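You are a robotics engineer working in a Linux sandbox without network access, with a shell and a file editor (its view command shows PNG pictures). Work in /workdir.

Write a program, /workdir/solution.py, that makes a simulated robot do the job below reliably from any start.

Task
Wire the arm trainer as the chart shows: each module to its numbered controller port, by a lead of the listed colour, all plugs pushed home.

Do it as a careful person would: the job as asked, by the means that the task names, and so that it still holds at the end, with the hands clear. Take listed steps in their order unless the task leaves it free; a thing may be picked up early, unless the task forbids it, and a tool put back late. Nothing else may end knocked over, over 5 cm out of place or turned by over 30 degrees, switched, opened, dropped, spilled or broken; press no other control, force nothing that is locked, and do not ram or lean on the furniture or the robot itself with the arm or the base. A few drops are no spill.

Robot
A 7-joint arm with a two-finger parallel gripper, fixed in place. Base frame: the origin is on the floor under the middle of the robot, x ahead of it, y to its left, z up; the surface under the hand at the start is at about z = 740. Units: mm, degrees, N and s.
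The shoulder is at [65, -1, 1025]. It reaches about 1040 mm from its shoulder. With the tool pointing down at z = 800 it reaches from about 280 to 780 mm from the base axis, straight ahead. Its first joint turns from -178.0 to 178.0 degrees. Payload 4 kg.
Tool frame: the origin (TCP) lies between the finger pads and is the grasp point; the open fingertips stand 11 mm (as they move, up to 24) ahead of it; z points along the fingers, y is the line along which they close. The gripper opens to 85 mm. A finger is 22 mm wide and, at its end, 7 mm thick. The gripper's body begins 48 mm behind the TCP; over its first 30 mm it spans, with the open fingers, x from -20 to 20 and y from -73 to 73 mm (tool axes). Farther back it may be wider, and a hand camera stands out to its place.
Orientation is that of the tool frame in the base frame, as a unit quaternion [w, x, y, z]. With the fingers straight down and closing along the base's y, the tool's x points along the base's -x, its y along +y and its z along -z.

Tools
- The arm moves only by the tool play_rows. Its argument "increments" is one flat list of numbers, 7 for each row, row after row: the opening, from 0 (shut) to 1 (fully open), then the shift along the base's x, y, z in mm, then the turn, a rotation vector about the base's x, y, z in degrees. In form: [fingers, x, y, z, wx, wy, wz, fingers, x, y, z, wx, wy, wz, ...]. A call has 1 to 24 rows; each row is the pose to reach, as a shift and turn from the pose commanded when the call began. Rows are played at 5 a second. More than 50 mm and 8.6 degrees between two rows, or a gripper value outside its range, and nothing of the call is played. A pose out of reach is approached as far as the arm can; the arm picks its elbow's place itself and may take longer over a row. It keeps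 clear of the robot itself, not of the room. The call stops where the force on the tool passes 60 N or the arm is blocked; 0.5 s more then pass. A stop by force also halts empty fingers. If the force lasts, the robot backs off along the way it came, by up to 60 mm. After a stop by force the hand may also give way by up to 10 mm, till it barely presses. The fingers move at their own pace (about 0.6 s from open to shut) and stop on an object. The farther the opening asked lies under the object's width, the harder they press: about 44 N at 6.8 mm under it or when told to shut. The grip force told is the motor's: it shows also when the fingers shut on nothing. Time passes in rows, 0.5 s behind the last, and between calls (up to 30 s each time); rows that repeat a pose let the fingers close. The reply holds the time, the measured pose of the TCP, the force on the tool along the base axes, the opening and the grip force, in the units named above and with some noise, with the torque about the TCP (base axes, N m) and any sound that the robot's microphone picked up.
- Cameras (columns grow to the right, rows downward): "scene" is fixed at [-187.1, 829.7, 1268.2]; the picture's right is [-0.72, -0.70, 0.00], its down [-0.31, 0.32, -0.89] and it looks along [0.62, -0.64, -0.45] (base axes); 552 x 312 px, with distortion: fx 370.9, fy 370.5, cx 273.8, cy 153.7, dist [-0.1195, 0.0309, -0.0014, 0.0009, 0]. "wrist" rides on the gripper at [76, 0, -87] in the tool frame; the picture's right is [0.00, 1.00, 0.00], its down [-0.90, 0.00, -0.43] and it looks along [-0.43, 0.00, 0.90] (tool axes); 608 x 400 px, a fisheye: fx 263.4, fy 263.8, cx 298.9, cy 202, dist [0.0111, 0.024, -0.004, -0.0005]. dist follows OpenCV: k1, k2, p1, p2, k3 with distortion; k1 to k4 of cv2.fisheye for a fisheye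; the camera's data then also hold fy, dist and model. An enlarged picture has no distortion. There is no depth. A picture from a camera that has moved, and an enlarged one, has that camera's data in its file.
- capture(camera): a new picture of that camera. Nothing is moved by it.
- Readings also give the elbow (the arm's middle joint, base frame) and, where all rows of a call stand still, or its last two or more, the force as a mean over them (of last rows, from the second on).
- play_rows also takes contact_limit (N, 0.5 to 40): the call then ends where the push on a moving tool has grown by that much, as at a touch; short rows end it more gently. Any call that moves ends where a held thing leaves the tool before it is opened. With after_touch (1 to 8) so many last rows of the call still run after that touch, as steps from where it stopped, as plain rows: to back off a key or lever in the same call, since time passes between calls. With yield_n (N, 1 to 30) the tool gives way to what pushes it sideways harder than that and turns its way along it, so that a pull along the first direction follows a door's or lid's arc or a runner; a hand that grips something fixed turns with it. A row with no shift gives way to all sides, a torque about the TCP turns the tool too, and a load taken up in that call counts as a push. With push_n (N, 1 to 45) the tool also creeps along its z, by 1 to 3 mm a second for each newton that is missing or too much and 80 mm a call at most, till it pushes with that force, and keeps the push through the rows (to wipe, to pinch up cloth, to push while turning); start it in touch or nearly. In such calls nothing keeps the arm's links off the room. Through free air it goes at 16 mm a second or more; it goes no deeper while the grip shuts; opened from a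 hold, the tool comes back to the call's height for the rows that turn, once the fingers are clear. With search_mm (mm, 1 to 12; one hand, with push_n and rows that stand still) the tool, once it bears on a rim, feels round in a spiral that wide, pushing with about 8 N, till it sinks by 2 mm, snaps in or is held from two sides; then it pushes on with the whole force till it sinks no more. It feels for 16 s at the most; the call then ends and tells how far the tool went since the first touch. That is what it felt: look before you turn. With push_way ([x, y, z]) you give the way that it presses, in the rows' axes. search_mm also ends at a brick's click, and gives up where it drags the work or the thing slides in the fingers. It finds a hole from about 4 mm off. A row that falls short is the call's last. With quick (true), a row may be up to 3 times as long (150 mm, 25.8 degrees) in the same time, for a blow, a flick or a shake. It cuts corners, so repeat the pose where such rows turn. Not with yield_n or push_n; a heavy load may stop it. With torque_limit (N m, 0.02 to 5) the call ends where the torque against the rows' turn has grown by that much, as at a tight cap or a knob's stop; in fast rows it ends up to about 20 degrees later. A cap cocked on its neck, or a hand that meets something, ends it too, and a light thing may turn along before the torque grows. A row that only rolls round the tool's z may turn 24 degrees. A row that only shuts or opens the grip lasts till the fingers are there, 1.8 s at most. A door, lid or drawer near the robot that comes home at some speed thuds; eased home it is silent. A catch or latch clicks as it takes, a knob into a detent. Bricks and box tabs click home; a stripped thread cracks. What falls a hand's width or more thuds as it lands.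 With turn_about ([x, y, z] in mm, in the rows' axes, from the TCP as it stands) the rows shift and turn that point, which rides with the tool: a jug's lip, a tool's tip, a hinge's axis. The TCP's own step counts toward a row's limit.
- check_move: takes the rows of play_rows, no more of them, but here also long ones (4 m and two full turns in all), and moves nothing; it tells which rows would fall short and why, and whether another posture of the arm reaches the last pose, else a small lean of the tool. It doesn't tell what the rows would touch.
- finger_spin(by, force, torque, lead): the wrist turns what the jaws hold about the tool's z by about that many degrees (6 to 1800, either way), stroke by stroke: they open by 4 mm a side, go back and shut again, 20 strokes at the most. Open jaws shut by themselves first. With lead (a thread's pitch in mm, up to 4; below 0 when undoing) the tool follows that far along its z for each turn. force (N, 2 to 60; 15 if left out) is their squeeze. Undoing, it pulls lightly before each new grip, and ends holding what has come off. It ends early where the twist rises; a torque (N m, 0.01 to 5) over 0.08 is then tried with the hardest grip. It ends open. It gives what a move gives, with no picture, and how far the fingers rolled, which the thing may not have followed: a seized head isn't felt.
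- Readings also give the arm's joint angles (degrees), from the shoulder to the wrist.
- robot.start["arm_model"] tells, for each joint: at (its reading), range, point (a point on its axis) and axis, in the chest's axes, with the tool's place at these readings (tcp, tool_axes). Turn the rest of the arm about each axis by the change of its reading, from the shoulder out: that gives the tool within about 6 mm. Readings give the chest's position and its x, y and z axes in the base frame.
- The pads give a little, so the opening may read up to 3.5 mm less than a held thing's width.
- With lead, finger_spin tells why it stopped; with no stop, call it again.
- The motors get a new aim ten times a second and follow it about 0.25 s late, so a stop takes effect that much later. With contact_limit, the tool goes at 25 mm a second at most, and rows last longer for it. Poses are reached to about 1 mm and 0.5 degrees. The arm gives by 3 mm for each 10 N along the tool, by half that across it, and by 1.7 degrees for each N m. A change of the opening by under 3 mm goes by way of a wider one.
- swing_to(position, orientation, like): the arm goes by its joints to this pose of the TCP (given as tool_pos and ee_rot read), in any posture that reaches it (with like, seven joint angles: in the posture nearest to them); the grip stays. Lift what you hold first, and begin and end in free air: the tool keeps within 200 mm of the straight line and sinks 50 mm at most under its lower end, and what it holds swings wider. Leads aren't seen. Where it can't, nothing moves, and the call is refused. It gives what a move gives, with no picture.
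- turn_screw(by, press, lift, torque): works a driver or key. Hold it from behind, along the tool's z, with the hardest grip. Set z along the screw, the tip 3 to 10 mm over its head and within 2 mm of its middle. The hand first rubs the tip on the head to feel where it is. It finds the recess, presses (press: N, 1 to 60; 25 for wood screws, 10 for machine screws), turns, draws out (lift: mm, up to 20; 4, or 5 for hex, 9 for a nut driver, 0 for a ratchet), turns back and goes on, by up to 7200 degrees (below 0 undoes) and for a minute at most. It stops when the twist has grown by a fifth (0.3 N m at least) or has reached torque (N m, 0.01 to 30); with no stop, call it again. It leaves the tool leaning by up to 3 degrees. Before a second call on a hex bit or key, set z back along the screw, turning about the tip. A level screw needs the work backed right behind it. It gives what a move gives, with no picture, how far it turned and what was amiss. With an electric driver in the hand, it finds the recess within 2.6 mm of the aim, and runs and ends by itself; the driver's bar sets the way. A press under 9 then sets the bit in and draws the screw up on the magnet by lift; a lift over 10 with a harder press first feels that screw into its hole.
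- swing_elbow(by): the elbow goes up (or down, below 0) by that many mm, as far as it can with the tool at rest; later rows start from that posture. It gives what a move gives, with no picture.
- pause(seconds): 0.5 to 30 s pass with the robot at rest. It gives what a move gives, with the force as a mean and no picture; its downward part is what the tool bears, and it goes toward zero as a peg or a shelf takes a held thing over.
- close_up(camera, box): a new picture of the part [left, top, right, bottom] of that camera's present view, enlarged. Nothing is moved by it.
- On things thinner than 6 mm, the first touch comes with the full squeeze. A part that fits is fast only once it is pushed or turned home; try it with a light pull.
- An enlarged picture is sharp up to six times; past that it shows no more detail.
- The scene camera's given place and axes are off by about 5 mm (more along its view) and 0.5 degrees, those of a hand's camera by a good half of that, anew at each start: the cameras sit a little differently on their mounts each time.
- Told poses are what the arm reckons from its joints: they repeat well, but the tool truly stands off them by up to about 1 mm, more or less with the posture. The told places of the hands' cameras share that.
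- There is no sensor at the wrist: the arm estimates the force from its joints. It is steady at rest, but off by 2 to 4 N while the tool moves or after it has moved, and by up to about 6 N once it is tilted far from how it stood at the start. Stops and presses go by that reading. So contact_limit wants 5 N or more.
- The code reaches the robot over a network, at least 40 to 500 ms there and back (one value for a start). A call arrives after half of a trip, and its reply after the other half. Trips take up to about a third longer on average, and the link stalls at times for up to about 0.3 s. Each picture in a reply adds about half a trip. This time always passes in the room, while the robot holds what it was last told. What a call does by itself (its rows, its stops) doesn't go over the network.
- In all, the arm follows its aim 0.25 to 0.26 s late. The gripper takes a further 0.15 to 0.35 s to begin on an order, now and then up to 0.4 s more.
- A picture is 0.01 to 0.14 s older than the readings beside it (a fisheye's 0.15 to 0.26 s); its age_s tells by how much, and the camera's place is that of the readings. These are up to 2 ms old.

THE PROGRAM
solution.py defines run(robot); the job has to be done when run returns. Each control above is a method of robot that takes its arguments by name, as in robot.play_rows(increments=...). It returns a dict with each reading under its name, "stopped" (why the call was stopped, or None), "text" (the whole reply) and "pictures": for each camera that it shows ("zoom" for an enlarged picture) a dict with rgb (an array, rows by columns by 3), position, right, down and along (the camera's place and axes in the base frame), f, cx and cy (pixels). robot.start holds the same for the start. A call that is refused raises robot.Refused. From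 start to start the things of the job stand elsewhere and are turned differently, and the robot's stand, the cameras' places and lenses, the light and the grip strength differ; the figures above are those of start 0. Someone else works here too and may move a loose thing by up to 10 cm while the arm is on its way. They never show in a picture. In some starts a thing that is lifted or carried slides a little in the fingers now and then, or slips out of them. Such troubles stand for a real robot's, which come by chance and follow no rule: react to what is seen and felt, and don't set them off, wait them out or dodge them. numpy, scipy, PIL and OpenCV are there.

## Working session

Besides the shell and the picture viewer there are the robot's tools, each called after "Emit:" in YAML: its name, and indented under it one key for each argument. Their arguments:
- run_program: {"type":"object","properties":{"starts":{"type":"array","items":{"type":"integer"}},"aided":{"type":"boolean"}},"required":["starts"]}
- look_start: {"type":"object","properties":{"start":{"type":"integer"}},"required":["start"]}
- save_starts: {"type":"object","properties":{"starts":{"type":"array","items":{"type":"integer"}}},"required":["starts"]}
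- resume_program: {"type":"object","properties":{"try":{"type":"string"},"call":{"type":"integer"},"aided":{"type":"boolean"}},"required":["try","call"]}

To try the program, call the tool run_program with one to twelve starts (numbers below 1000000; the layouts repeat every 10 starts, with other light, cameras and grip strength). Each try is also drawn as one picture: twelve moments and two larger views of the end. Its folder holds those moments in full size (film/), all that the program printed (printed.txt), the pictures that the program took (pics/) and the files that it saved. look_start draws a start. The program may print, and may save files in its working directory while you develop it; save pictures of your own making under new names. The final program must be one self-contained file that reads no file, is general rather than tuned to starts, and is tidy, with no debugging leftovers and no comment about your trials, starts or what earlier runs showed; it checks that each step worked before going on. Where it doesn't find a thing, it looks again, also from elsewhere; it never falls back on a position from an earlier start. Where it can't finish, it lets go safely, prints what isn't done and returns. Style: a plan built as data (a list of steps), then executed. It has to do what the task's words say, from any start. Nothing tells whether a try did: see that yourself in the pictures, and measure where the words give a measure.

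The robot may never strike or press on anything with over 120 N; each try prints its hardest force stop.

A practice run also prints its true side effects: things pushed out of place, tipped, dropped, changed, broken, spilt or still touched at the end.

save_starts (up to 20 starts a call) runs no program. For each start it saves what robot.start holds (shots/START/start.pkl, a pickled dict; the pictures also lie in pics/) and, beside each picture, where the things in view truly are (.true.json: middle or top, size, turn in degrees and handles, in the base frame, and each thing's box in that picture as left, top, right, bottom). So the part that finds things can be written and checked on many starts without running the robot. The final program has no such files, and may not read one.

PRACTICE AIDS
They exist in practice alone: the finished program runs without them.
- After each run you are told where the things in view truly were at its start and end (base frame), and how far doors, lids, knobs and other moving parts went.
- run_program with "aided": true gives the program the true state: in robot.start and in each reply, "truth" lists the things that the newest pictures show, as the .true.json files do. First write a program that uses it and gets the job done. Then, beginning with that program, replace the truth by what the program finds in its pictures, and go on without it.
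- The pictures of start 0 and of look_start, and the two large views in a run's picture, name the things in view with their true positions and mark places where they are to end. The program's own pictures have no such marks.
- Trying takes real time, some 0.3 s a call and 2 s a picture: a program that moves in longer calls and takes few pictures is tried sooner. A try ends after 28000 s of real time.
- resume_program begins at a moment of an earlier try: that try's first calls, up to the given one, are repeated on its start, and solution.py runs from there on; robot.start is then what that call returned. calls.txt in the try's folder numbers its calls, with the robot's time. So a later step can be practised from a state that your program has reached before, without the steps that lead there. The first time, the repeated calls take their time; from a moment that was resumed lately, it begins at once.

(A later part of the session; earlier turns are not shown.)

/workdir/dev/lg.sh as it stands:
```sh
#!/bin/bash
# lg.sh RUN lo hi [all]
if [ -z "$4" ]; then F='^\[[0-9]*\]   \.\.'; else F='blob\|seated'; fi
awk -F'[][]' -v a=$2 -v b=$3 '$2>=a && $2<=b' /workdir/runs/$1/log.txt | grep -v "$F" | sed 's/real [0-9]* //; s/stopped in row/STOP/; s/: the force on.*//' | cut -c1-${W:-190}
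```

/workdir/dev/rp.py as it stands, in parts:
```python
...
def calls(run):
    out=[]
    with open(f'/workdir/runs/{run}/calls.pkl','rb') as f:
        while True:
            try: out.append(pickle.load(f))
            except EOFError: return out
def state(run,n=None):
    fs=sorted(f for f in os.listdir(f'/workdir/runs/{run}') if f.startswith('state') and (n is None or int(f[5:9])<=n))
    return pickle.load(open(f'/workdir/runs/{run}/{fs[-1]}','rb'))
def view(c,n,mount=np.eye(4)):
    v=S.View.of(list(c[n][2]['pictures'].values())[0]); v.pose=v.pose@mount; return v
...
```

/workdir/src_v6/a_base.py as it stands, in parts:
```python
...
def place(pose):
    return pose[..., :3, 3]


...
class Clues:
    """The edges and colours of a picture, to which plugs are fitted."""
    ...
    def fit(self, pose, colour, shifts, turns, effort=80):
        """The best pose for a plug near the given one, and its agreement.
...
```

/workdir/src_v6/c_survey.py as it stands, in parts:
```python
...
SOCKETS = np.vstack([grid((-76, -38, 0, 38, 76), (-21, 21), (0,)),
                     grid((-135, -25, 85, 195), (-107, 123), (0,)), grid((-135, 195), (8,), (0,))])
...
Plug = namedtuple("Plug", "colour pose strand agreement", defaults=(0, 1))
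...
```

View /workdir/v/a.png

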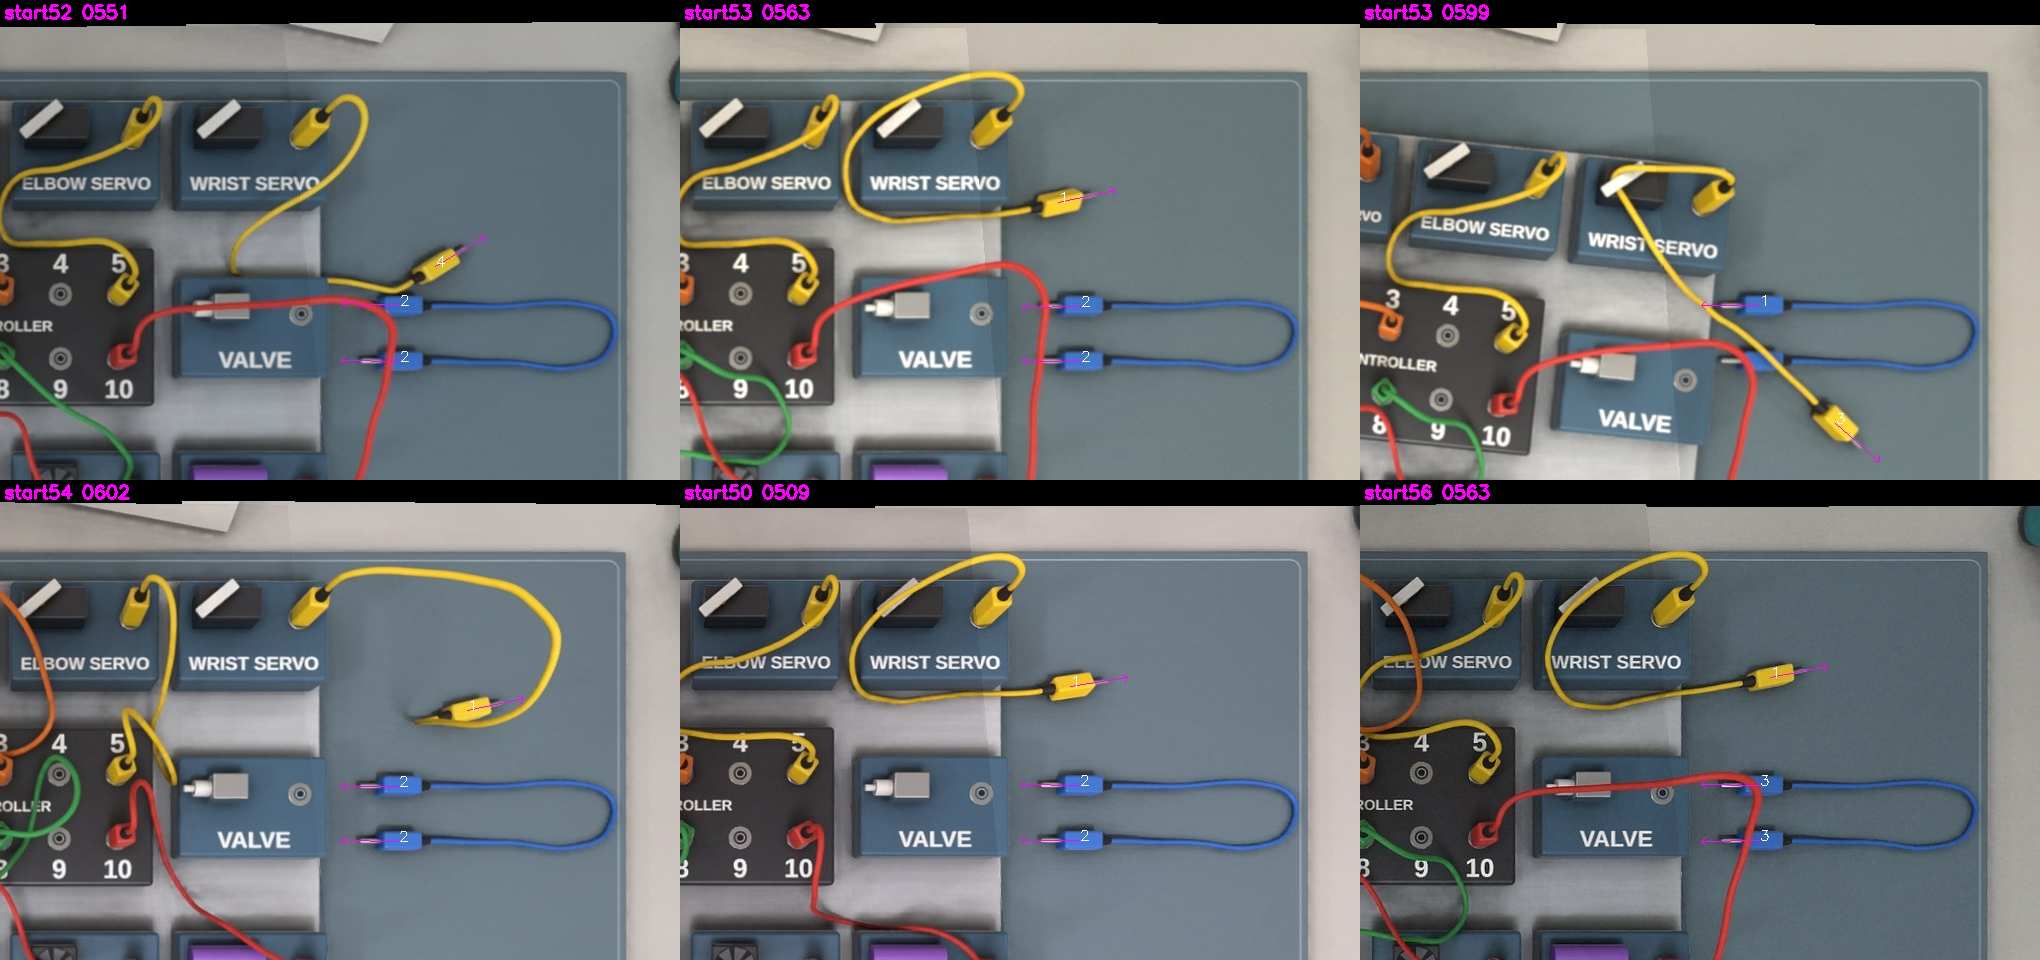

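```bash
cd /workdir && cat > dev/lays.py <<'E'
import re,sys,glob
for f in sorted(glob.glob(f'/workdir/runs/{sys.argv[1]}/log.txt')):
    opts=[]; show=False; out=''
    for l in open(f):
        if '] STEP' in l: show=any(f'row {r} ' in l for r in sys.argv[2:]); opts=[]; n=0
        if not show: continue
        m=re.search(r'option \[(.*?), (.*?), .*?\] spot \[(.*?), (.*?), .*?\] (\S+) side (\S+) drag (\S+) seating (\S+) (\S+)',l)
        if m: v=[float(x) for x in m.groups()]; opts.append(f'[{v[0]:.0f},{v[1]:.0f}: spot({v[2]:.0f},{v[3]:.0f}) c{v[4]:.0f} s{v[5]:.0f} seat{v[7]:.0f} later{v[8]:.0f}]')
        if 'lay turn' in l: turn=l.split()[3]
        if '] insert' in l and opts: out=f"{f[18:-8]} {' '.join(opts[-2:])} turn {turn} I{l.split()[2]}"; opts=[]
        m=re.search(r'pick \w+ \[(.*?), (.*?), .*?\] head (\S+) grasp (\d+) (\S+)',l)
        if m and out: print(out,'-> (%.0f,%.0f) h%.0f g%.0f c%.0f'%tuple(map(float,m.groups()))); out=''
E
python dev/lays.py '0[12][08]_start[45]*' 4; echo; python dev/lays.py '020*' 5 10 | cut -c1-190
```

```text
start40 [38,21: spot(279,76) c59 s-174 seat56 later8] [195,123: spot(380,78) c19 s176 seat19 later57] turn 22.05 I17 -> (367,53) h3 g5 c-1
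start41 [38,21: spot(280,69) c51 s-175 seat49 later9] [195,123: spot(373,77) c6 s175 seat2 later50] turn 148.42 I17 -> (358,88) h21 g10 c38
start42 [38,21: spot(276,68) c54 s-168 seat51 later15] [195,123: spot(381,131) c17 s-88 seat11 later41] turn 146.88 I17 -> (323,109) h2 g19 c58
start43 [38,21: spot(280,69) c52 s175 seat50 later19] [195,123: spot(374,127) c19 s-85 seat11 later41] turn 145.22 I17 -> (284,97) h16 g10 c36
start44 [38,21: spot(271,-58) c66 s165 seat51 later14] [195,123: spot(374,77) c5 s175 seat0 later27] turn 145.79 I17 -> (319,68) h12 g55 c58
start45 [38,21: spot(272,61) c55 s165 seat53 later9] [195,123: spot(373,78) c7 s175 seat2 later50] turn 20.36 I17 -> (313,54) h15 g10 c7
start46 [38,21: spot(280,68) c71 s-96 seat16 later20] [195,123: spot(374,109) c14 s174 seat10 later13] turn 145.67 I17 -> (350,92) h33 g5 c-2
start47 [38,21: spot(281,67) c54 s174 seat52 later19] [195,123: spot(375,109) c20 s-86 seat11 later49] turn 146.78 I17 -> (274,81) h3 g10 c35
start48 [38,21: spot(274,70) c47 s-157 seat39 later9] [195,123: spot(377,84) c6 s173 seat3 later39] turn 140.22 I17 -> (273,57) h35 g12 c15
start49 [38,21: spot(281,66) c53 s-176 seat51 later9] [195,123: spot(375,90) c6 s174 seat2 later52] turn 147.48 I17 -> (314,87) h22 g9 c14
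start50 [38,21: spot(278,75) c58 s176 seat55 later8] [195,123: spot(370,136) c18 s-84 seat10 later53] turn 150.04 I17 -> (266,86) h9 g15 c13
start51 [38,21: spot(280,68) c51 s-175 seat50 later9] [195,123: spot(373,76) c7 s175 seat2 later51] turn 147.66 I17 -> (338,76) h21 g5 c5
start52 [38,21: spot(274,68) c54 s-177 seat49 later15] [195,123: spot(376,64) c11 s173 seat8 later50] turn 146.70 I17 -> (299,45) h32 g5 c10
start53 [38,21: spot(271,77) c57 s-175 seat49 later18] [195,123: spot(365,136) c22 s-75 seat12 later47] turn 138.65 I17 -> (258,89) h13 g10 c12
start53 [38,21: spot(277,-40) c56 s-179 seat47 later13] [195,123: spot(361,-31) c3 s-179 seat2 later41] turn 4.30 I17 -> (319,-37) h-141 g106 c68
start54 [38,21: spot(280,69) c52 s175 seat50 later13] [195,123: spot(373,77) c8 s175 seat4 later42] turn 146.98 I17 -> (321,69) h13 g55 c58
start54 [38,21: spot(276,-37) c57 s177 seat49 later10] [195,123: spot(380,161) c7 s-173 seat5 later47] turn 153.17 I17 -> (335,174) h29 g2 c17
start55 [38,21: spot(281,68) c52 s-175 seat50 later9] [195,123: spot(374,76) c8 s175 seat4 later47] turn 20.21 I17 -> (323,58) h12 g6 c6
start56 [38,21: spot(271,60) c49 s145 seat44 later34] [195,123: spot(373,127) c34 s-75 seat30 later47] turn 138.36 I17 -> (281,92) h12 g10 c5
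start57 [38,21: spot(281,66) c44 s-156 seat39 later19] [195,123: spot(375,125) c19 s-86 seat10 later34] turn 146.86 I17 -> (315,98) h-5 g19 c61
start58 [38,21: spot(273,70) c51 s-177 seat46 later9] [195,123: spot(376,84) c4 s173 seat0 later47] turn 136.53 I17 -> (332,63) h9 g17 c126
start59 [38,21: spot(281,65) c51 s-176 seat50 later9] [195,123: spot(374,88) c12 s174 seat10 later51] turn 148.70 I17 -> (314,109) h-48 g25 c74

start50 [76,21: spot(285,118) c11 s166 seat6 later14] [85,123: spot(303,67) c12 s166 seat7 later0] turn 29.32 I15 -> (296,48) h-8 g16 c7
start50 [76,-21: spot(303,84) c27 s-84 seat6 later0] [195,-107: spot(277,109) c6 s-44 seat5 later5] turn 51.16 I16 -> (241,114) h59 g74 c95
start51 [76,21: spot(305,77) c15 s165 seat11 later20] [85,123: spot(322,111) c17 s165 seat13 later1] turn 135.50 I15 -> (283,95) h16 g15 c3
start51 [76,-21: spot(297,85) c23 s-85 seat5 later0] [195,-107: spot(288,111) c6 s-45 seat5 later34] turn 0.00 I8 -> (242,55) h0 g41 c53
start52 [76,21: spot(301,109) c31 s-77 seat9 later11] [85,123: spot(309,84) c10 s173 seat3 later1] turn 140.45 I15 -> (265,72) h10 g16 c11
start52 [76,-21: spot(300,92) c23 s-87 seat5 later0] [195,-107: spot(267,110) c11 s-37 seat6 later22] turn 147.08 I8 -> (251,58) h3 g16 c16
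start53 [76,21: spot(305,111) c34 s-75 seat10 later23] [85,123: spot(314,86) c19 s165 seat16 later1] turn 140.87 I15 -> (256,74) h13 g16 c15
start53 [76,-21: spot(297,86) c24 s-85 seat5 later0] [195,-107: spot(289,111) c6 s-45 seat5 later29] turn 146.17 I8 -> (251,50) h4 g48 c54
start54 [76,21: spot(306,112) c33 s-75 seat8 later10] [85,123: spot(314,103) c8 s175 seat1 later1] turn 146.28 I15 -> (285,94) h16 g10 c2
start54 [76,-21: spot(297,86) c24 s-85 seat5 later0] [195,-107: spot(373,-143) c10 s155 seat7 later25] turn 146.76 I8 -> (259,70) h14 g16 c12
start55 [76,21: spot(306,77) c16 s125 seat8 later9] [85,123: spot(314,68) c9 s165 seat2 later0] turn 29.68 I15 -> (300,61) h-4 g15 c6
start55 [76,-21: spot(298,85) c23 s-85 seat5 later0] [195,-107: spot(373,-145) c10 s155 seat7 later7] turn 0.00 I16 -> (338,-165) h-0 g12 c1
start56 [76,21: spot(297,119) c31 s-75 seat7 later14] [85,123: spot(305,77) c11 s175 seat5 later0] turn 147.61 I15 -> (250,64) h7 g15 c40
start56 [76,-21: spot(297,85) c23 s-85 seat5 later8] [195,-107: spot(331,85) c11 s-165 seat16 later28] turn 146.87 I8 -> (251,43) h0 g56 c66
start57 [76,21: spot(298,117) c32 s-76 seat9 later31] [85,123: spot(324,126) c31 s-86 seat12 later1] turn 146.35 I15 -> (241,85) h9 g50 c61
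start57 [76,-21: spot(298,84) c24 s-86 seat5 later3] [195,-107: spot(380,-138) c10 s154 seat6 later20] turn 29.68 I16 -> (354,-153) h17 g5 c-3
start58 [76,21: spot(298,61) c31 s123 seat12 later17] [85,123: spot(307,70) c15 s163 seat10 later1] turn 128.37 I15 -> (264,65) h7 g16 c9
start58 [76,-21: spot(291,87) c22 s-87 seat5 later0] [195,-107: spot(377,-145) c17 s-157 seat18 later11] turn 9.30 I8 -> (244,67) h2 g15 c11
start59 [76,21: spot(306,73) c14 s164 seat10 later15] [85,123: spot(316,115) c13 s164 seat9 later1] turn 135.39 I15 -> (292,107) h20 g15 c3
start59 [76,-21: spot(298,82) c23 s-86 seat6 later0] [195,-107: spot(264,116) c7 s-46 seat4 later31] turn 0.00 I8 -> (241,52) h-1 g41 c53
```

```bash
cd /workdir && sed -n 30,60p dev/rp.py; sed -n 62,135p src/a_base.py; W=170 dev/lg.sh 020_start52 529 547 all | grep -v "fit near" | cut -c1-165
```

```text
def bench_at(run,n,c=None):
    """the bench as it was after the look that ended with call n"""
    c=c or calls(run); b=S.Bench.__new__(S.Bench); b.arm=S.Arm(Fake(c,n-3)); st=state(run,n); b.arm.mount=st.pop('mount'); b.__dict__.update(st); b.seated={k:S.Plug(*p) for k,p in b.seated.items()}
    b.arm.take(pose_at(c,n)); b.arm.move=lambda *a,**k:None; b.arm.unwind=lambda:None
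    b.look(); return b
def sheet(ims,n,W,out='a',names=None):
    ims=[cv2.resize(i if i.ndim==3 else cv2.cvtColor(i,cv2.COLOR_GRAY2RGB),(W,int(i.shape[0]*W/i.shape[1])),interpolation=cv2.INTER_AREA if i.shape[1]>W else cv2.INTER_LINEAR) for i in ims]
    for i,t in zip(ims,names or []): cv2.putText(i,str(t),(3,12),0,0.45,(255,0,255),1)
    rows=[]
    for k in range(0,len(ims),n):
        r=ims[k:k+n]; H=max(i.shape[0] for i in r); r=np.hstack([np.pad(i,((0,H-i.shape[0]),(0,0),(0,0))) for i in r]); rows.append(np.pad(r,((0,0),(0,n*W-r.shape[1]),(0,0))))
    cv2.imwrite(f'/workdir/v/{out}.png',np.vstack(rows)[...,::-1])

class Trouble(Exception):
    """A step didn't work out as it should."""


# ---------------------------------------------------------------------------- geometry

def wrap(angle):
    return (angle + 180) % 360 - 180


def heading(angle):
    angle = np.radians(angle)
    return np.stack([np.cos(angle), np.sin(angle), np.zeros_like(angle)], -1)


def bearing(vector):
    return np.degrees(np.arctan2(vector[..., 1], vector[..., 0]))


def unit(vector):
    return vector / (norm(vector, axis=-1, keepdims=True) + 1e-9)


def level_distance(a, b):
    return norm(a[..., :2] - b[..., :2], axis=-1)


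def euler(order, *angles):
    angles = np.stack(np.broadcast_arrays(*angles), -1)
    turns = Rotation.from_euler(order, angles.reshape(-1, len(order)), degrees=True)
    return turns.as_matrix().reshape(angles.shape[:-1] + (3, 3))


def turn(vector):
    turns = Rotation.from_rotvec(np.reshape(vector, (-1, 3)), degrees=True)
    return turns.as_matrix().reshape(np.shape(vector) + (3,))


def turn_between(a, b):
    """The rotation vector, in base axes, from the orientation of pose a to that of pose b."""
    return Rotation.from_matrix(b[..., :3, :3] @ inv(a[..., :3, :3])).as_rotvec(degrees=True)


def frame(axes=np.eye(3), origin=(0, 0, 0)):
    pose = np.tile(np.eye(4), np.broadcast_shapes(np.shape(axes)[:-2], np.shape(origin)[:-1]) + (1, 1))
    pose[..., :3, :3], pose[..., :3, 3] = axes, origin
    return pose


def place(pose):
    return pose[..., :3, 3]


def shifted(pose, shift):
    return frame(pose[..., :3, :3], place(pose) + shift)


def apply(pose, points):
    """Points given in the pose's frame, in the base frame."""
    points = np.asarray(points, float)
    origin = place(pose) if pose.ndim == 2 or points.ndim == 1 else place(pose)[..., None, :]
    return points @ np.swapaxes(pose[..., :3, :3], -1, -2) + origin


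def grid(*ranges):
    """All combinations of the values, one to a row."""
    return np.stack(np.meshgrid(*ranges, indexing="ij"), -1).reshape(-1, len(ranges)).astype(float)


def corners(box, z=0.0):
    left, right, near, far = box
    return np.array([[left, near, z], [right, near, z], [right, far, z], [left, far, z]], float)

[529] held tip [11.2, -0.83, 46.12] angle 35.30 1.11
[530]   .. play_rows 12 t 1211.90 p [456.5, 513.2, 834.4] F [-1.3, -0.9, -1.8] o 11.80 q [108, 75, 68, 86, -20, 31, -68]
[530] option [38.0, 21.0, 0.0] spot [274.11, 67.75, -24.0] 53.74 side -177.24 drag 0.00 seating 49.28 15.48
[530] option [195.0, 123.0, 0.0] spot [375.86, 63.78, -24.0] 10.51 side 172.76 drag 0.00 seating 8.31 50.22
[530] lay at [375.86, 63.78, -24.0] head -2.24
[531]   .. play_rows 8 t 1214.70 p [246.8, 419.2, 1049.0] F [-1.5, -1.0, -1.4] o 11.80 q [149, 60, 94, 105, -7, 48, -66]
[532]   .. play_rows 11 t 1217.60 p [247.2, 418.8, 1242.1] F [-1.5, -0.5, -0.6] o 11.80 q [149, 46, 105, 82, 3, 69, -56]
[532] lay turn 146.70 high 904.20
[533]   .. play_rows 24 t 1224.40 p [595.6, 200.7, 1242.7] F [-1.9, -0.8, -0.4] o 11.80 q [105, 32, 109, 97, -37, 34, 9]
[534]   .. play_rows 24 t 1229.80 p [944.8, -16.8, 1242.8] F [-1.1, -0.3, -1.2] o 11.80 q [10, 52, 58, 26, -61, 54, 16]
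[535]   .. play_rows 8 t 1232.10 p [974.6, -18.9, 1099.8] F [-1.0, -0.8, -0.9] o 11.80 q [14, 57, 51, 44, -69, 37, 32]
[536]   .. play_rows 21 t 1237.40 p [746.5, 179.9, 920.3] F [-0.9, -1.2, -1.2] o 11.80 q [61, 59, 65, 106, -144, 26, 96]
[537]   .. play_rows 22 t 1243.20 p [803.5, 197.0, 838.6] F [-1.3, 0.3, -0.7] o 11.80 q [41, 79, 71, 31, -37, 73, 114]
[537] insert 17 [195.0, 123.0, 0.0] side 172.76 cost 8.18 snag [0.0]
[538] held tip [13.33, 0.45, 46.93] angle 38.75 1.13
[538] ring [0.72, -0.05, 0.0] ray [0.49, 0.22, 0.23]
[539]   .. play_rows 3 t 1245.20 p [801.9, 198.2, 828.8] F [-2.1, -0.5, -0.6] o 11.80 q [44, 81, 73, 35, -35, 70, 113]
[540]   .. play_rows 10 t 1247.80 p [802.4, 197.6, 817.5] F [-1.3, -1.2, -2.7] o 11.80 q [44, 82, 72, 35, -35, 69, 113] STOP 10
[540] depth 7.60 offset (0.5, 0.0) off [-0.88, -0.06, -7.6]
[541]   .. play_rows 5 t 1249.50 p [802.3, 198.0, 814.1] F [-5.4, -2.2, 10.1] o 11.80 q [44, 82, 72, 35, -34, 69, 112]
[541] push False 10.77 [-5.4, -2.2, 10.1]
[542]   .. play_rows 5 t 1251.10 p [802.4, 197.6, 810.2] F [-6.1, -2.7, 13.3] o 11.80 q [44, 82, 72, 35, -34, 68, 112] heard: snap
[542] push True 14.64 [-6.1, -2.7, 13.3]
[543]   .. play_rows 3 t 1252.40 p [802.6, 197.3, 810.4] F [-0.1, -1.1, -2.9] o 11.80 q [44, 82, 71, 35, -34, 68, 112]
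[543] relaxed 14.67
[543] home [-1.3, -0.15, -14.67] from hole [-0.95, -0.66, -14.67]
[544]   .. play_rows 2 t 1253.80 p [802.0, 198.3, 812.2] F [-2.7, 0.0, -0.3] o 24.80 q [44, 82, 71, 35, -34, 68, 112]
[545]   .. play_rows 9 t 1256.30 p [783.4, 220.6, 847.5] F [-1.9, -0.6, -0.8] o 24.80 q [47, 78, 71, 37, -33, 71, 112]
[546]   .. play_rows 23 t 1261.60 p [783.7, 218.8, 960.5] F [-1.5, -0.9, -0.8] o 24.80 q [42, 71, 72, 25, -30, 84, 114]
[547]   .. play_rows 14 t 1265.10 p [505.0, 139.4, 1065.7] F [-1.4, 0.8, -1.4] o 24.80 q [67, 32, 90, 93, -48, 83, 74]
[547] SWING [505.0, 139.4, 1065.7] from [505.0, 139.4, 1065.7] [66.7, 32.0, 90.5, 92.9, -47.5, 83.4, 73.9]
```

```bash
cd /workdir && sed -n 135,420p src/a_base.py
```

```text
def raster(box, step):
    """The points of a box as the pixels of a picture taken from above."""
    left, right, near, far = box
    x, y = np.meshgrid(np.arange(left, right, step), np.arange(far, near, -step))
    return np.dstack([x, y, np.zeros_like(x)])


def attitude(side, lean):
    """Tool axes with the camera toward the bearing `side` and the fingers leaning that way."""
    return euler("ZYX", side, -np.asarray(lean), 180)


def tilt_and_spin(pose):
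    """A tool's orientation as its tilt from straight down (a rotation vector) and its camera's bearing."""
    along = pose[..., :3, 2]
    axis = np.cross(-UP, along)
    size = norm(axis, axis=-1, keepdims=True) + 1e-12
    tilt = axis / size * np.degrees(np.arctan2(size, -along[..., 2:]))
    return tilt, bearing((turn(-tilt) @ pose[..., :3, :3])[..., 0])


def shortfall(value, least, ample):
    """The cost of a margin: 0 where it is ample, 10 at the least that will do, unfit below that."""
    return 10 * np.clip((ample - value) / (ample - least), 0, None) + UNFIT * (value < least)


# ---------------------------------------------------------------------------- pictures

def pick_out(image, pixels):
    return cv2.remap(image, pixels.astype(np.float32), None, cv2.INTER_LINEAR)


class View:
    """A picture together with the camera that took it."""

    def __init__(self, rgb, pose, focal, centre, model=None, dist=None):
        self.rgb, self.pose, self.model, self.dist = rgb, pose, model, dist
        self.focal, self.centre = np.array(focal, float), np.array(centre, float)

    @classmethod
    def of(cls, picture):
        axes = np.column_stack([picture["right"], picture["down"], picture["along"]])
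        pose = frame(Rotation.from_matrix(axes).as_matrix(), picture["position"])
        return cls(picture["rgb"], pose, (picture["f"], picture.get("fy", picture["f"])),
                   (picture["cx"], picture["cy"]), picture.get("model"), picture.get("dist"))

    def pixels(self, local):
        """Where points given in the camera's frame appear."""
        if self.model == "fisheye":
            radius = norm(local[..., :2], axis=-1, keepdims=True) + 1e-9
            angle = np.arctan2(radius, local[..., 2:])
            plane = local[..., :2] / radius * angle * np.polyval([*self.dist[3::-1], 1], angle ** 2)
        else:
            plane = local[..., :2] / np.maximum(local[..., 2:], 1e-3)
            if self.dist is not None:
                k1, k2, _, _, k3 = self.dist
                squared = np.minimum((plane ** 2).sum(-1, keepdims=True), 1.5)
                plane = plane * np.polyval([k3, k2, k1, 1], squared)
        return plane * self.focal + self.centre

    def project(self, points):
        return self.pixels(apply(inv(self.pose), points))

    def scale(self, point):
        """Pixels to the mm at that point."""
        return self.focal[0] / apply(inv(self.pose), point)[..., 2]

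    def on_level(self, pixels, z):
        """The points at height z that the pixels of an undistorted picture show."""
        plane = (np.asarray(pixels) - self.centre) / self.focal
        ray = np.concatenate([plane, np.ones_like(plane[..., :1])], -1) @ self.pose[:3, :3].T
        return place(self.pose) + ray * ((z - self.pose[2, 3]) / ray[..., 2])[..., None]

    def sample(self, points, image=None):
        """The picture (or an image that matches it) at a two-dimensional array of points."""
        return pick_out(self.rgb if image is None else image, self.project(points))

    def cover(self, image, pose, half_sizes, value):
        """Paints over a box where it shows, in an image that matches the picture."""
        outline = self.project(apply(pose, grid((-1, 1), (-1, 1), (-1, 1)) * half_sizes))
        return cv2.fillConvexPoly(image, cv2.convexHull(np.rint(outline).astype(np.int32)), value)


def white_balance(rgb):
    """Gains that make the picture's brighter parts grey."""
    pixels = rgb.reshape(-1, 3).astype(np.float32) + 1
    pale = pixels.min(1)
    pixels = pixels[(pale > np.percentile(pale, 55)) & (pixels.max(1) < 250)]
    return 1 / np.median(pixels / pixels.mean(1, keepdims=True), 0)


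def tints(rgb, gains, slack=0):
    """For each colour of lead, how strongly the pixels have it; over 1 is beyond doubt."""
    balanced = cv2.GaussianBlur(rgb.astype(np.float32) * gains.astype(np.float32), (0, 0), 0.6)
    hue, _, value = cv2.split(cv2.cvtColor(balanced, cv2.COLOR_RGB2HSV))
    return {name: ((hue - low + slack) % 360 < high - low + 2 * slack)
            * np.clip((balanced[..., strong] - balanced[..., weak]) / least / (np.minimum(value, glare) + 25), 0, 2)
            for name, (low, high, strong, weak, least, glare) in COLOURS.items()}


def colour_masks(rgb, gains):
    return {name: (tint > 1).astype(np.uint8) for name, tint in tints(rgb, gains).items()}


def morph(mask, operation, radius):
    size = 2 * max(1, int(round(radius))) + 1
    return cv2.morphologyEx(mask, operation, cv2.getStructuringElement(cv2.MORPH_ELLIPSE, (size, size)))


def blobs(mask):
    """The pixels (column, row) of each connected part of a mask."""
    count, labels, boxes, _ = cv2.connectedComponentsWithStats(mask)
    return [np.argwhere(labels[y:y + h, x:x + w] == k)[:, ::-1] + (x, y)
            for k, (x, y, w, h, _) in enumerate(boxes) if k]


def find_rings(view, plane, box, least):
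    """The empty sockets that show within a box on a plane, best first."""
    step, half = 0.4, 23
    radius = np.hypot(*np.mgrid[-half:half + 1, -half:half + 1]) * step
    ring = 1.0 * ((radius > 4.4) & (radius < 7.6)) + 0.8 * ((radius > 2.2) & (radius < 3.0))
    points = apply(plane, raster(box, step))
    score = cv2.matchTemplate(view.sample(points).min(2).astype(np.float32),
                              cv2.GaussianBlur(ring.astype(np.float32), (0, 0), 0.8), cv2.TM_CCOEFF_NORMED)
    peaks = (score == morph(score, cv2.MORPH_DILATE, 10)) & (score > least)
    found = []
    for y, x in sorted(np.argwhere(peaks[1:-1, 1:-1]) + 1, key=lambda at: -score[at[0], at[1]]):
        dx, dy = [(a - c) / (2 * (a - 2 * b + c) - 1e-9)
                  for a, b, c in (score[y, x - 1:x + 2], score[y - 1:y + 2, x])]
        found.append(points[y + half, x + half] + plane[:3, :2] @ [dx * step, -dy * step])
    return found


# ---------------------------------------------------------------------------- a plug in a picture

# Points on the edges of pin and boot: place along the plug; radius; the edge's slope, if it runs lengthwise;
# its weight; the way along the plug in which colour lies; angles round the plug from the camera's side.
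ROUND_EDGES = np.array([(*edge, angle) for *edge, angles in [
    (26.75, 0.7, np.nan, 2.0, 0, (-25, 25)),
    (25.65, 1.2, -0.45, 1.0, 0, (-90, 90)),
    (23.5, 1.7, 0.0, 0.6, 0, (-90, 90)),
    (20.0, 1.7, 0.0, 0.6, 0, (-90, 90)),
    (-13.0, 3.9, np.nan, 1.2, 1, (-45, -15, 15, 45)),
    (-16.5, 3.3, 0.17, 0.6, 0, (-90, 90)),
    (-19.5, 2.8, 0.17, 0.6, 0, (-90, 90)),
    (-21.0, 1.9, np.nan, 1.5, -1, (-25, 25))] for angle in angles])

# Points of a plug, and how much it counts that they have its colour.
PATCHES = np.vstack([grid((-9, -3, 3, 9), (-2.5, 2.5), (0,), (0.125,)), [[-23.5, 0, 0, 0.15]],
                     grid((-19, -17.5, 20, 24), (0,), (0,), (-0.25,))])
PIN_AND_BOOT = grid((19, 21.5, 24, -16.5, -18, -19.5), (0,), (0,))
REVERSED = frame(euler("Z", 180))


def contour(eye):
    """The edges of a plug as they show from each of these places in its frame.

    Gives points, the way the edge runs at each, the way to its coloured side, and their weights.
    """
    core, parts = BODY - ROUNDING - [0, 0.05, 0.05], []
    behind = eye[:, :1] < -BODY[0]
    for axis, count, weight in ((AHEAD, 6, 0.6), (ASIDE, 5, 1.0), (UP, 5, 1.0)):
        for sign in (-1, 1):
            corner = 0
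            for _ in range(2):
                outward = sign * unit(np.cross(axis, eye - corner))
                corner = np.sign(outward) * core
            points = (corner + ROUNDING * outward)[:, None] + np.outer(np.linspace(-1, 1, count), axis * core)
            across = (points * unit(np.cross(AHEAD, eye))[:, None]).sum(-1)
            hidden = behind & (points[..., 0] < -11) & (abs(across) < 4)
            parts.append((*np.broadcast_arrays(points, axis, -outward[:, None]), weight * ~hidden))
    along, radius, slope, weight, coloured, angle = ROUND_EDGES.T[..., None]
    angle = np.arctan2(eye[:, None, 2:], eye[:, None, 1:2]) + np.radians(angle)
    outward = np.cos(angle) * ASIDE + np.sin(angle) * UP
    runs = np.where(np.isnan(slope), np.cross(AHEAD, outward), AHEAD + slope * outward)
    parts.append((*np.broadcast_arrays(along * AHEAD + radius * outward, runs, coloured * AHEAD),
                  weight.T * (behind | (coloured.T < 1))))
    return [np.concatenate(part, 1) for part in zip(*parts)]


def edge_map(rgb, blur):
    """Each pixel's edge as cosine and sine of twice its direction; faint edges count like strong ones."""
    image = cv2.GaussianBlur(np.sqrt(rgb.astype(np.float32) + 4), (0, 0), blur)
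    image -= 0.5 * image.mean(2, keepdims=True)
    dx, dy = blur * cv2.Sobel(image, -1, 1, 0), blur * cv2.Sobel(image, -1, 0, 1)
    xx, yy, xy = (dx * dx).sum(2), (dy * dy).sum(2), (dx * dy).sum(2)
    return np.dstack([yy - xx, -2 * xy]) / (morph(xx + yy, cv2.MORPH_DILATE, 2 * blur) + 0.4)[..., None]


class Clues:
    """The edges and colours of a picture, to which plugs are fitted."""

    def __init__(self, view, gains, point, roll=0.0):
        scale = float(view.scale(point))
        self.rolled = frame(euler("X", roll))       # the plugs are known to be turned so about their pins
        self.view, self.tints = view, tints(view.rgb, gains, slack=8)
        self.shade = np.log(cv2.GaussianBlur(view.rgb.max(2).astype(np.float32), (0, 0), 0.4 * scale) + 10)
        blurs = sorted({max(blur, 0.7 / scale) for blur in (0.7, 0.35, 0.17)}, reverse=True)
        self.levels = [(blur, edge_map(view.rgb, blur * scale)) for blur in blurs]

    def agreement(self, poses, colour, level=-1):
        """How well plugs at these poses agree with the picture; about 1 for a clear one."""
        (blur, edges), tint = self.levels[level], self.tints[colour]
        local = inv(self.view.pose) @ poses @ self.rolled

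        def pixels(points):
            return self.view.pixels(apply(local, points))

        points, runs, inward, weights = contour(place(inv(local)))
        at = pixels(points)
        runs, reach = pixels(points + runs) - at, (pixels(points + inward) - at) * (0.35 + 1.5 * blur)
        weights = weights * norm(runs, axis=-1)
        cos, sin = np.moveaxis(unit(runs), -1, 0)
        match = (pick_out(edges, at) * np.dstack([cos * cos - sin * sin, 2 * cos * sin])).sum(-1)
        step = pick_out(tint, at + reach) - pick_out(tint, at - reach)
        match *= np.where(inward.any(-1), np.clip(0.15 + 2.5 * step, 0, 1), 1)
        filled = np.clip(2 * pick_out(tint, pixels(PATCHES[None, :, :3])) - 0.6, 0, 1) @ PATCHES[:, 3]
        gleam = np.tanh(2 * pick_out(self.shade, pixels(PIN_AND_BOOT[None])) @ np.sign(PIN_AND_BOOT[:, 0]) / 3)
        return (match * weights).sum(1) / weights.sum(1) + 0.3 * filled + 0.1 * gleam

    def fit(self, pose, colour, shifts, turns, effort=80):
        """The best pose for a plug near the given one, and its agreement.

        shifts are three vectors, and turns three angles about the plug's axes, by which it may well be off.
        """
        chance = np.random.default_rng(0)

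        def posed(x):
            return shifted(pose @ frame(turn(x[..., 3:] * turns)), x[..., :3] @ shifts)

        trials = chance.normal(size=(40 * effort, 6))
        for level, (blur, _) in enumerate(self.levels):
            for _ in range(5):
                merit = self.agreement(posed(trials), colour, level) - 0.006 * (trials ** 2).sum(1)
                best = trials[np.argsort(-merit)[:effort]]
                a, b, c = best[chance.integers(effort, size=(3, 8 * effort))]
                trials = np.vstack([best, a + 0.6 * (b - c) + chance.normal(0, 0.02 * blur, a.shape)])
        found = posed(best[:1])
        return found[0], self.agreement(found, colour)[0]

    def confirm(self, pose, colour, narrow, wide):
        """Fits a plug within narrow bounds, unless the picture clearly asks for the wide ones."""
        (near, fair), (far, better) = self.fit(pose, colour, *narrow, effort=30), self.fit(pose, colour, *wide)
        dbg("fit near", apply(inv(pose), place(near)), turn_between(frame(), inv(pose) @ near), fair, "far", apply(inv(pose), place(far)), turn_between(frame(), inv(pose) @ far), better)  #D
        return (far, better) if better > fair + 0.08 + max(0.93 - better, 0) else (near, fair)
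```

```bash
cd /workdir && ls runs/020_start59 | grep -v "^top\|^state"; ls runs/020_start59/film | head -20; cat > dev/heights.py <<'E'
import sys,time; from rp import *
import glob
for run in sys.argv[1:]:
    c=calls(run); st=state(run); n=max(int(f[-8:-4]) for f in glob.glob(f'/workdir/runs/{run}/state*'))
    vs=[view(c,k,st['mount']) for k in (n-2,n-1,n)]; out=[]; t=time.time()
    cl=[S.Clues(v,st['gains'],S.place(st['deck'])) for v in vs]
    for s in sorted(st['seated']):
        p=S.Plug(*st['seated'][s]); pose=st['deck']@p.pose; u=S.SOCKETS[s][0]; k=0 if u<-170 else 1 if u>170 else 2
        q,a=cl[k].fit(pose,p.colour,np.diag([0.3,0.3,3]),(40,0.7,0.7),effort=20)
        out.append(f'{s}:{q[2,3]-pose[2,3]:.1f}/{a:.2f}')
    print(run,*out,'%.1fs'%(time.time()-t))
E
cd dev && python heights.py 020_start5{0,1,3,4,5,8,9}
```

```text
calls.pkl
calls.txt
film
film.png
log.txt
pics
printed.txt
solution.py
00_0s.png
01_53s.png
02_95s.png
03_162s.png
04_260s.png
05_371s.png
06_590s.png
07_779s.png
08_962s.png
09_1182s.png
10_1381s.png
11_1632s.png
020_start50 0:1.6/0.58 1:1.0/0.51 2:0.7/0.59 3:-1.6/0.46 4:0.2/0.40 5:0.8/0.52 6:-3.3/0.61 7:0.6/0.62 8:0.5/0.62 9:-0.1/0.46 10:-6.5/0.75 11:2.3/0.74 12:2.3/0.47 13:-0.0/0.80 14:-0.1/0.63 15:-0.4/0.61 16:-3.7/0.66 17:-0.5/0.83 18:-0.3/0.58 19:-3.6/0.72 0.9s
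020_start51 0:1.2/0.64 1:0.5/0.47 2:3.0/0.63 3:0.8/0.56 4:2.0/0.43 5:-1.3/0.57 6:-3.6/0.53 7:-0.5/0.65 8:-1.1/0.55 9:-0.2/0.51 10:0.4/0.67 11:3.6/0.74 12:1.8/0.55 13:0.5/0.80 14:-1.5/0.59 15:-5.6/0.72 16:-1.4/0.75 17:-0.4/0.76 18:0.5/0.60 19:-5.8/0.62 0.9s
020_start53 0:1.3/0.64 1:-1.5/0.44 2:2.3/0.50 3:0.8/0.60 4:0.8/0.41 5:-0.4/0.66 6:0.7/0.45 7:1.0/0.67 8:0.5/0.63 9:-1.3/0.70 10:0.7/0.65 11:0.5/0.65 12:-0.7/0.40 13:-0.1/0.77 14:-0.1/0.60 15:-5.8/0.65 16:-0.5/0.71 17:-0.5/0.74 18:0.5/0.65 19:-5.9/0.66 0.9s
020_start54 0:1.0/0.69 1:0.3/0.70 2:-0.7/0.62 3:0.3/0.67 4:0.7/0.42 5:-1.2/0.67 6:1.3/0.50 7:-1.7/0.62 8:-0.8/0.66 9:0.5/0.58 10:-4.1/0.70 11:-0.8/0.81 12:1.2/0.39 13:-0.9/0.80 14:0.5/0.66 15:-6.1/0.55 16:-4.8/0.63 17:-1.9/0.71 18:0.1/0.74 19:-4.3/0.76 0.9s
020_start55 0:-1.0/0.58 1:-0.5/0.61 2:-1.6/0.59 3:-0.3/0.57 4:-2.1/0.45 5:-0.8/0.53 6:0.7/0.73 7:-3.6/0.57 8:-0.7/0.65 9:-1.6/0.53 10:0.9/0.72 11:-0.9/0.78 12:-0.4/0.44 13:-0.9/0.78 14:1.3/0.39 15:-1.2/0.61 16:-1.2/0.77 17:-2.1/0.82 18:-0.9/0.63 19:-4.1/0.77 0.9s
020_start58 0:0.6/0.57 1:0.1/0.63 2:2.0/0.41 3:0.3/0.42 4:2.0/0.49 5:0.8/0.50 8:1.7/0.53 9:1.3/0.66 10:0.2/0.61 11:2.5/0.51 12:1.3/0.54 13:-0.2/0.71 14:-1.4/0.64 15:-0.3/0.55 16:-1.8/0.76 17:-3.9/0.54 18:0.1/0.56 0.8s
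020_start59 0:1.6/0.60 1:0.2/0.38 2:0.7/0.62 3:-0.3/0.31 4:2.7/0.37 5:0.5/0.60 6:1.5/0.57 7:-0.1/0.55 8:1.0/0.63 9:2.0/0.46 10:0.3/0.66 11:1.7/0.74 12:1.7/0.48 13:1.2/0.80 14:-1.5/0.61 15:-5.1/0.78 16:-0.5/0.74 17:0.2/0.80 18:0.3/0.70 19:-5.3/0.71 0.9s
```

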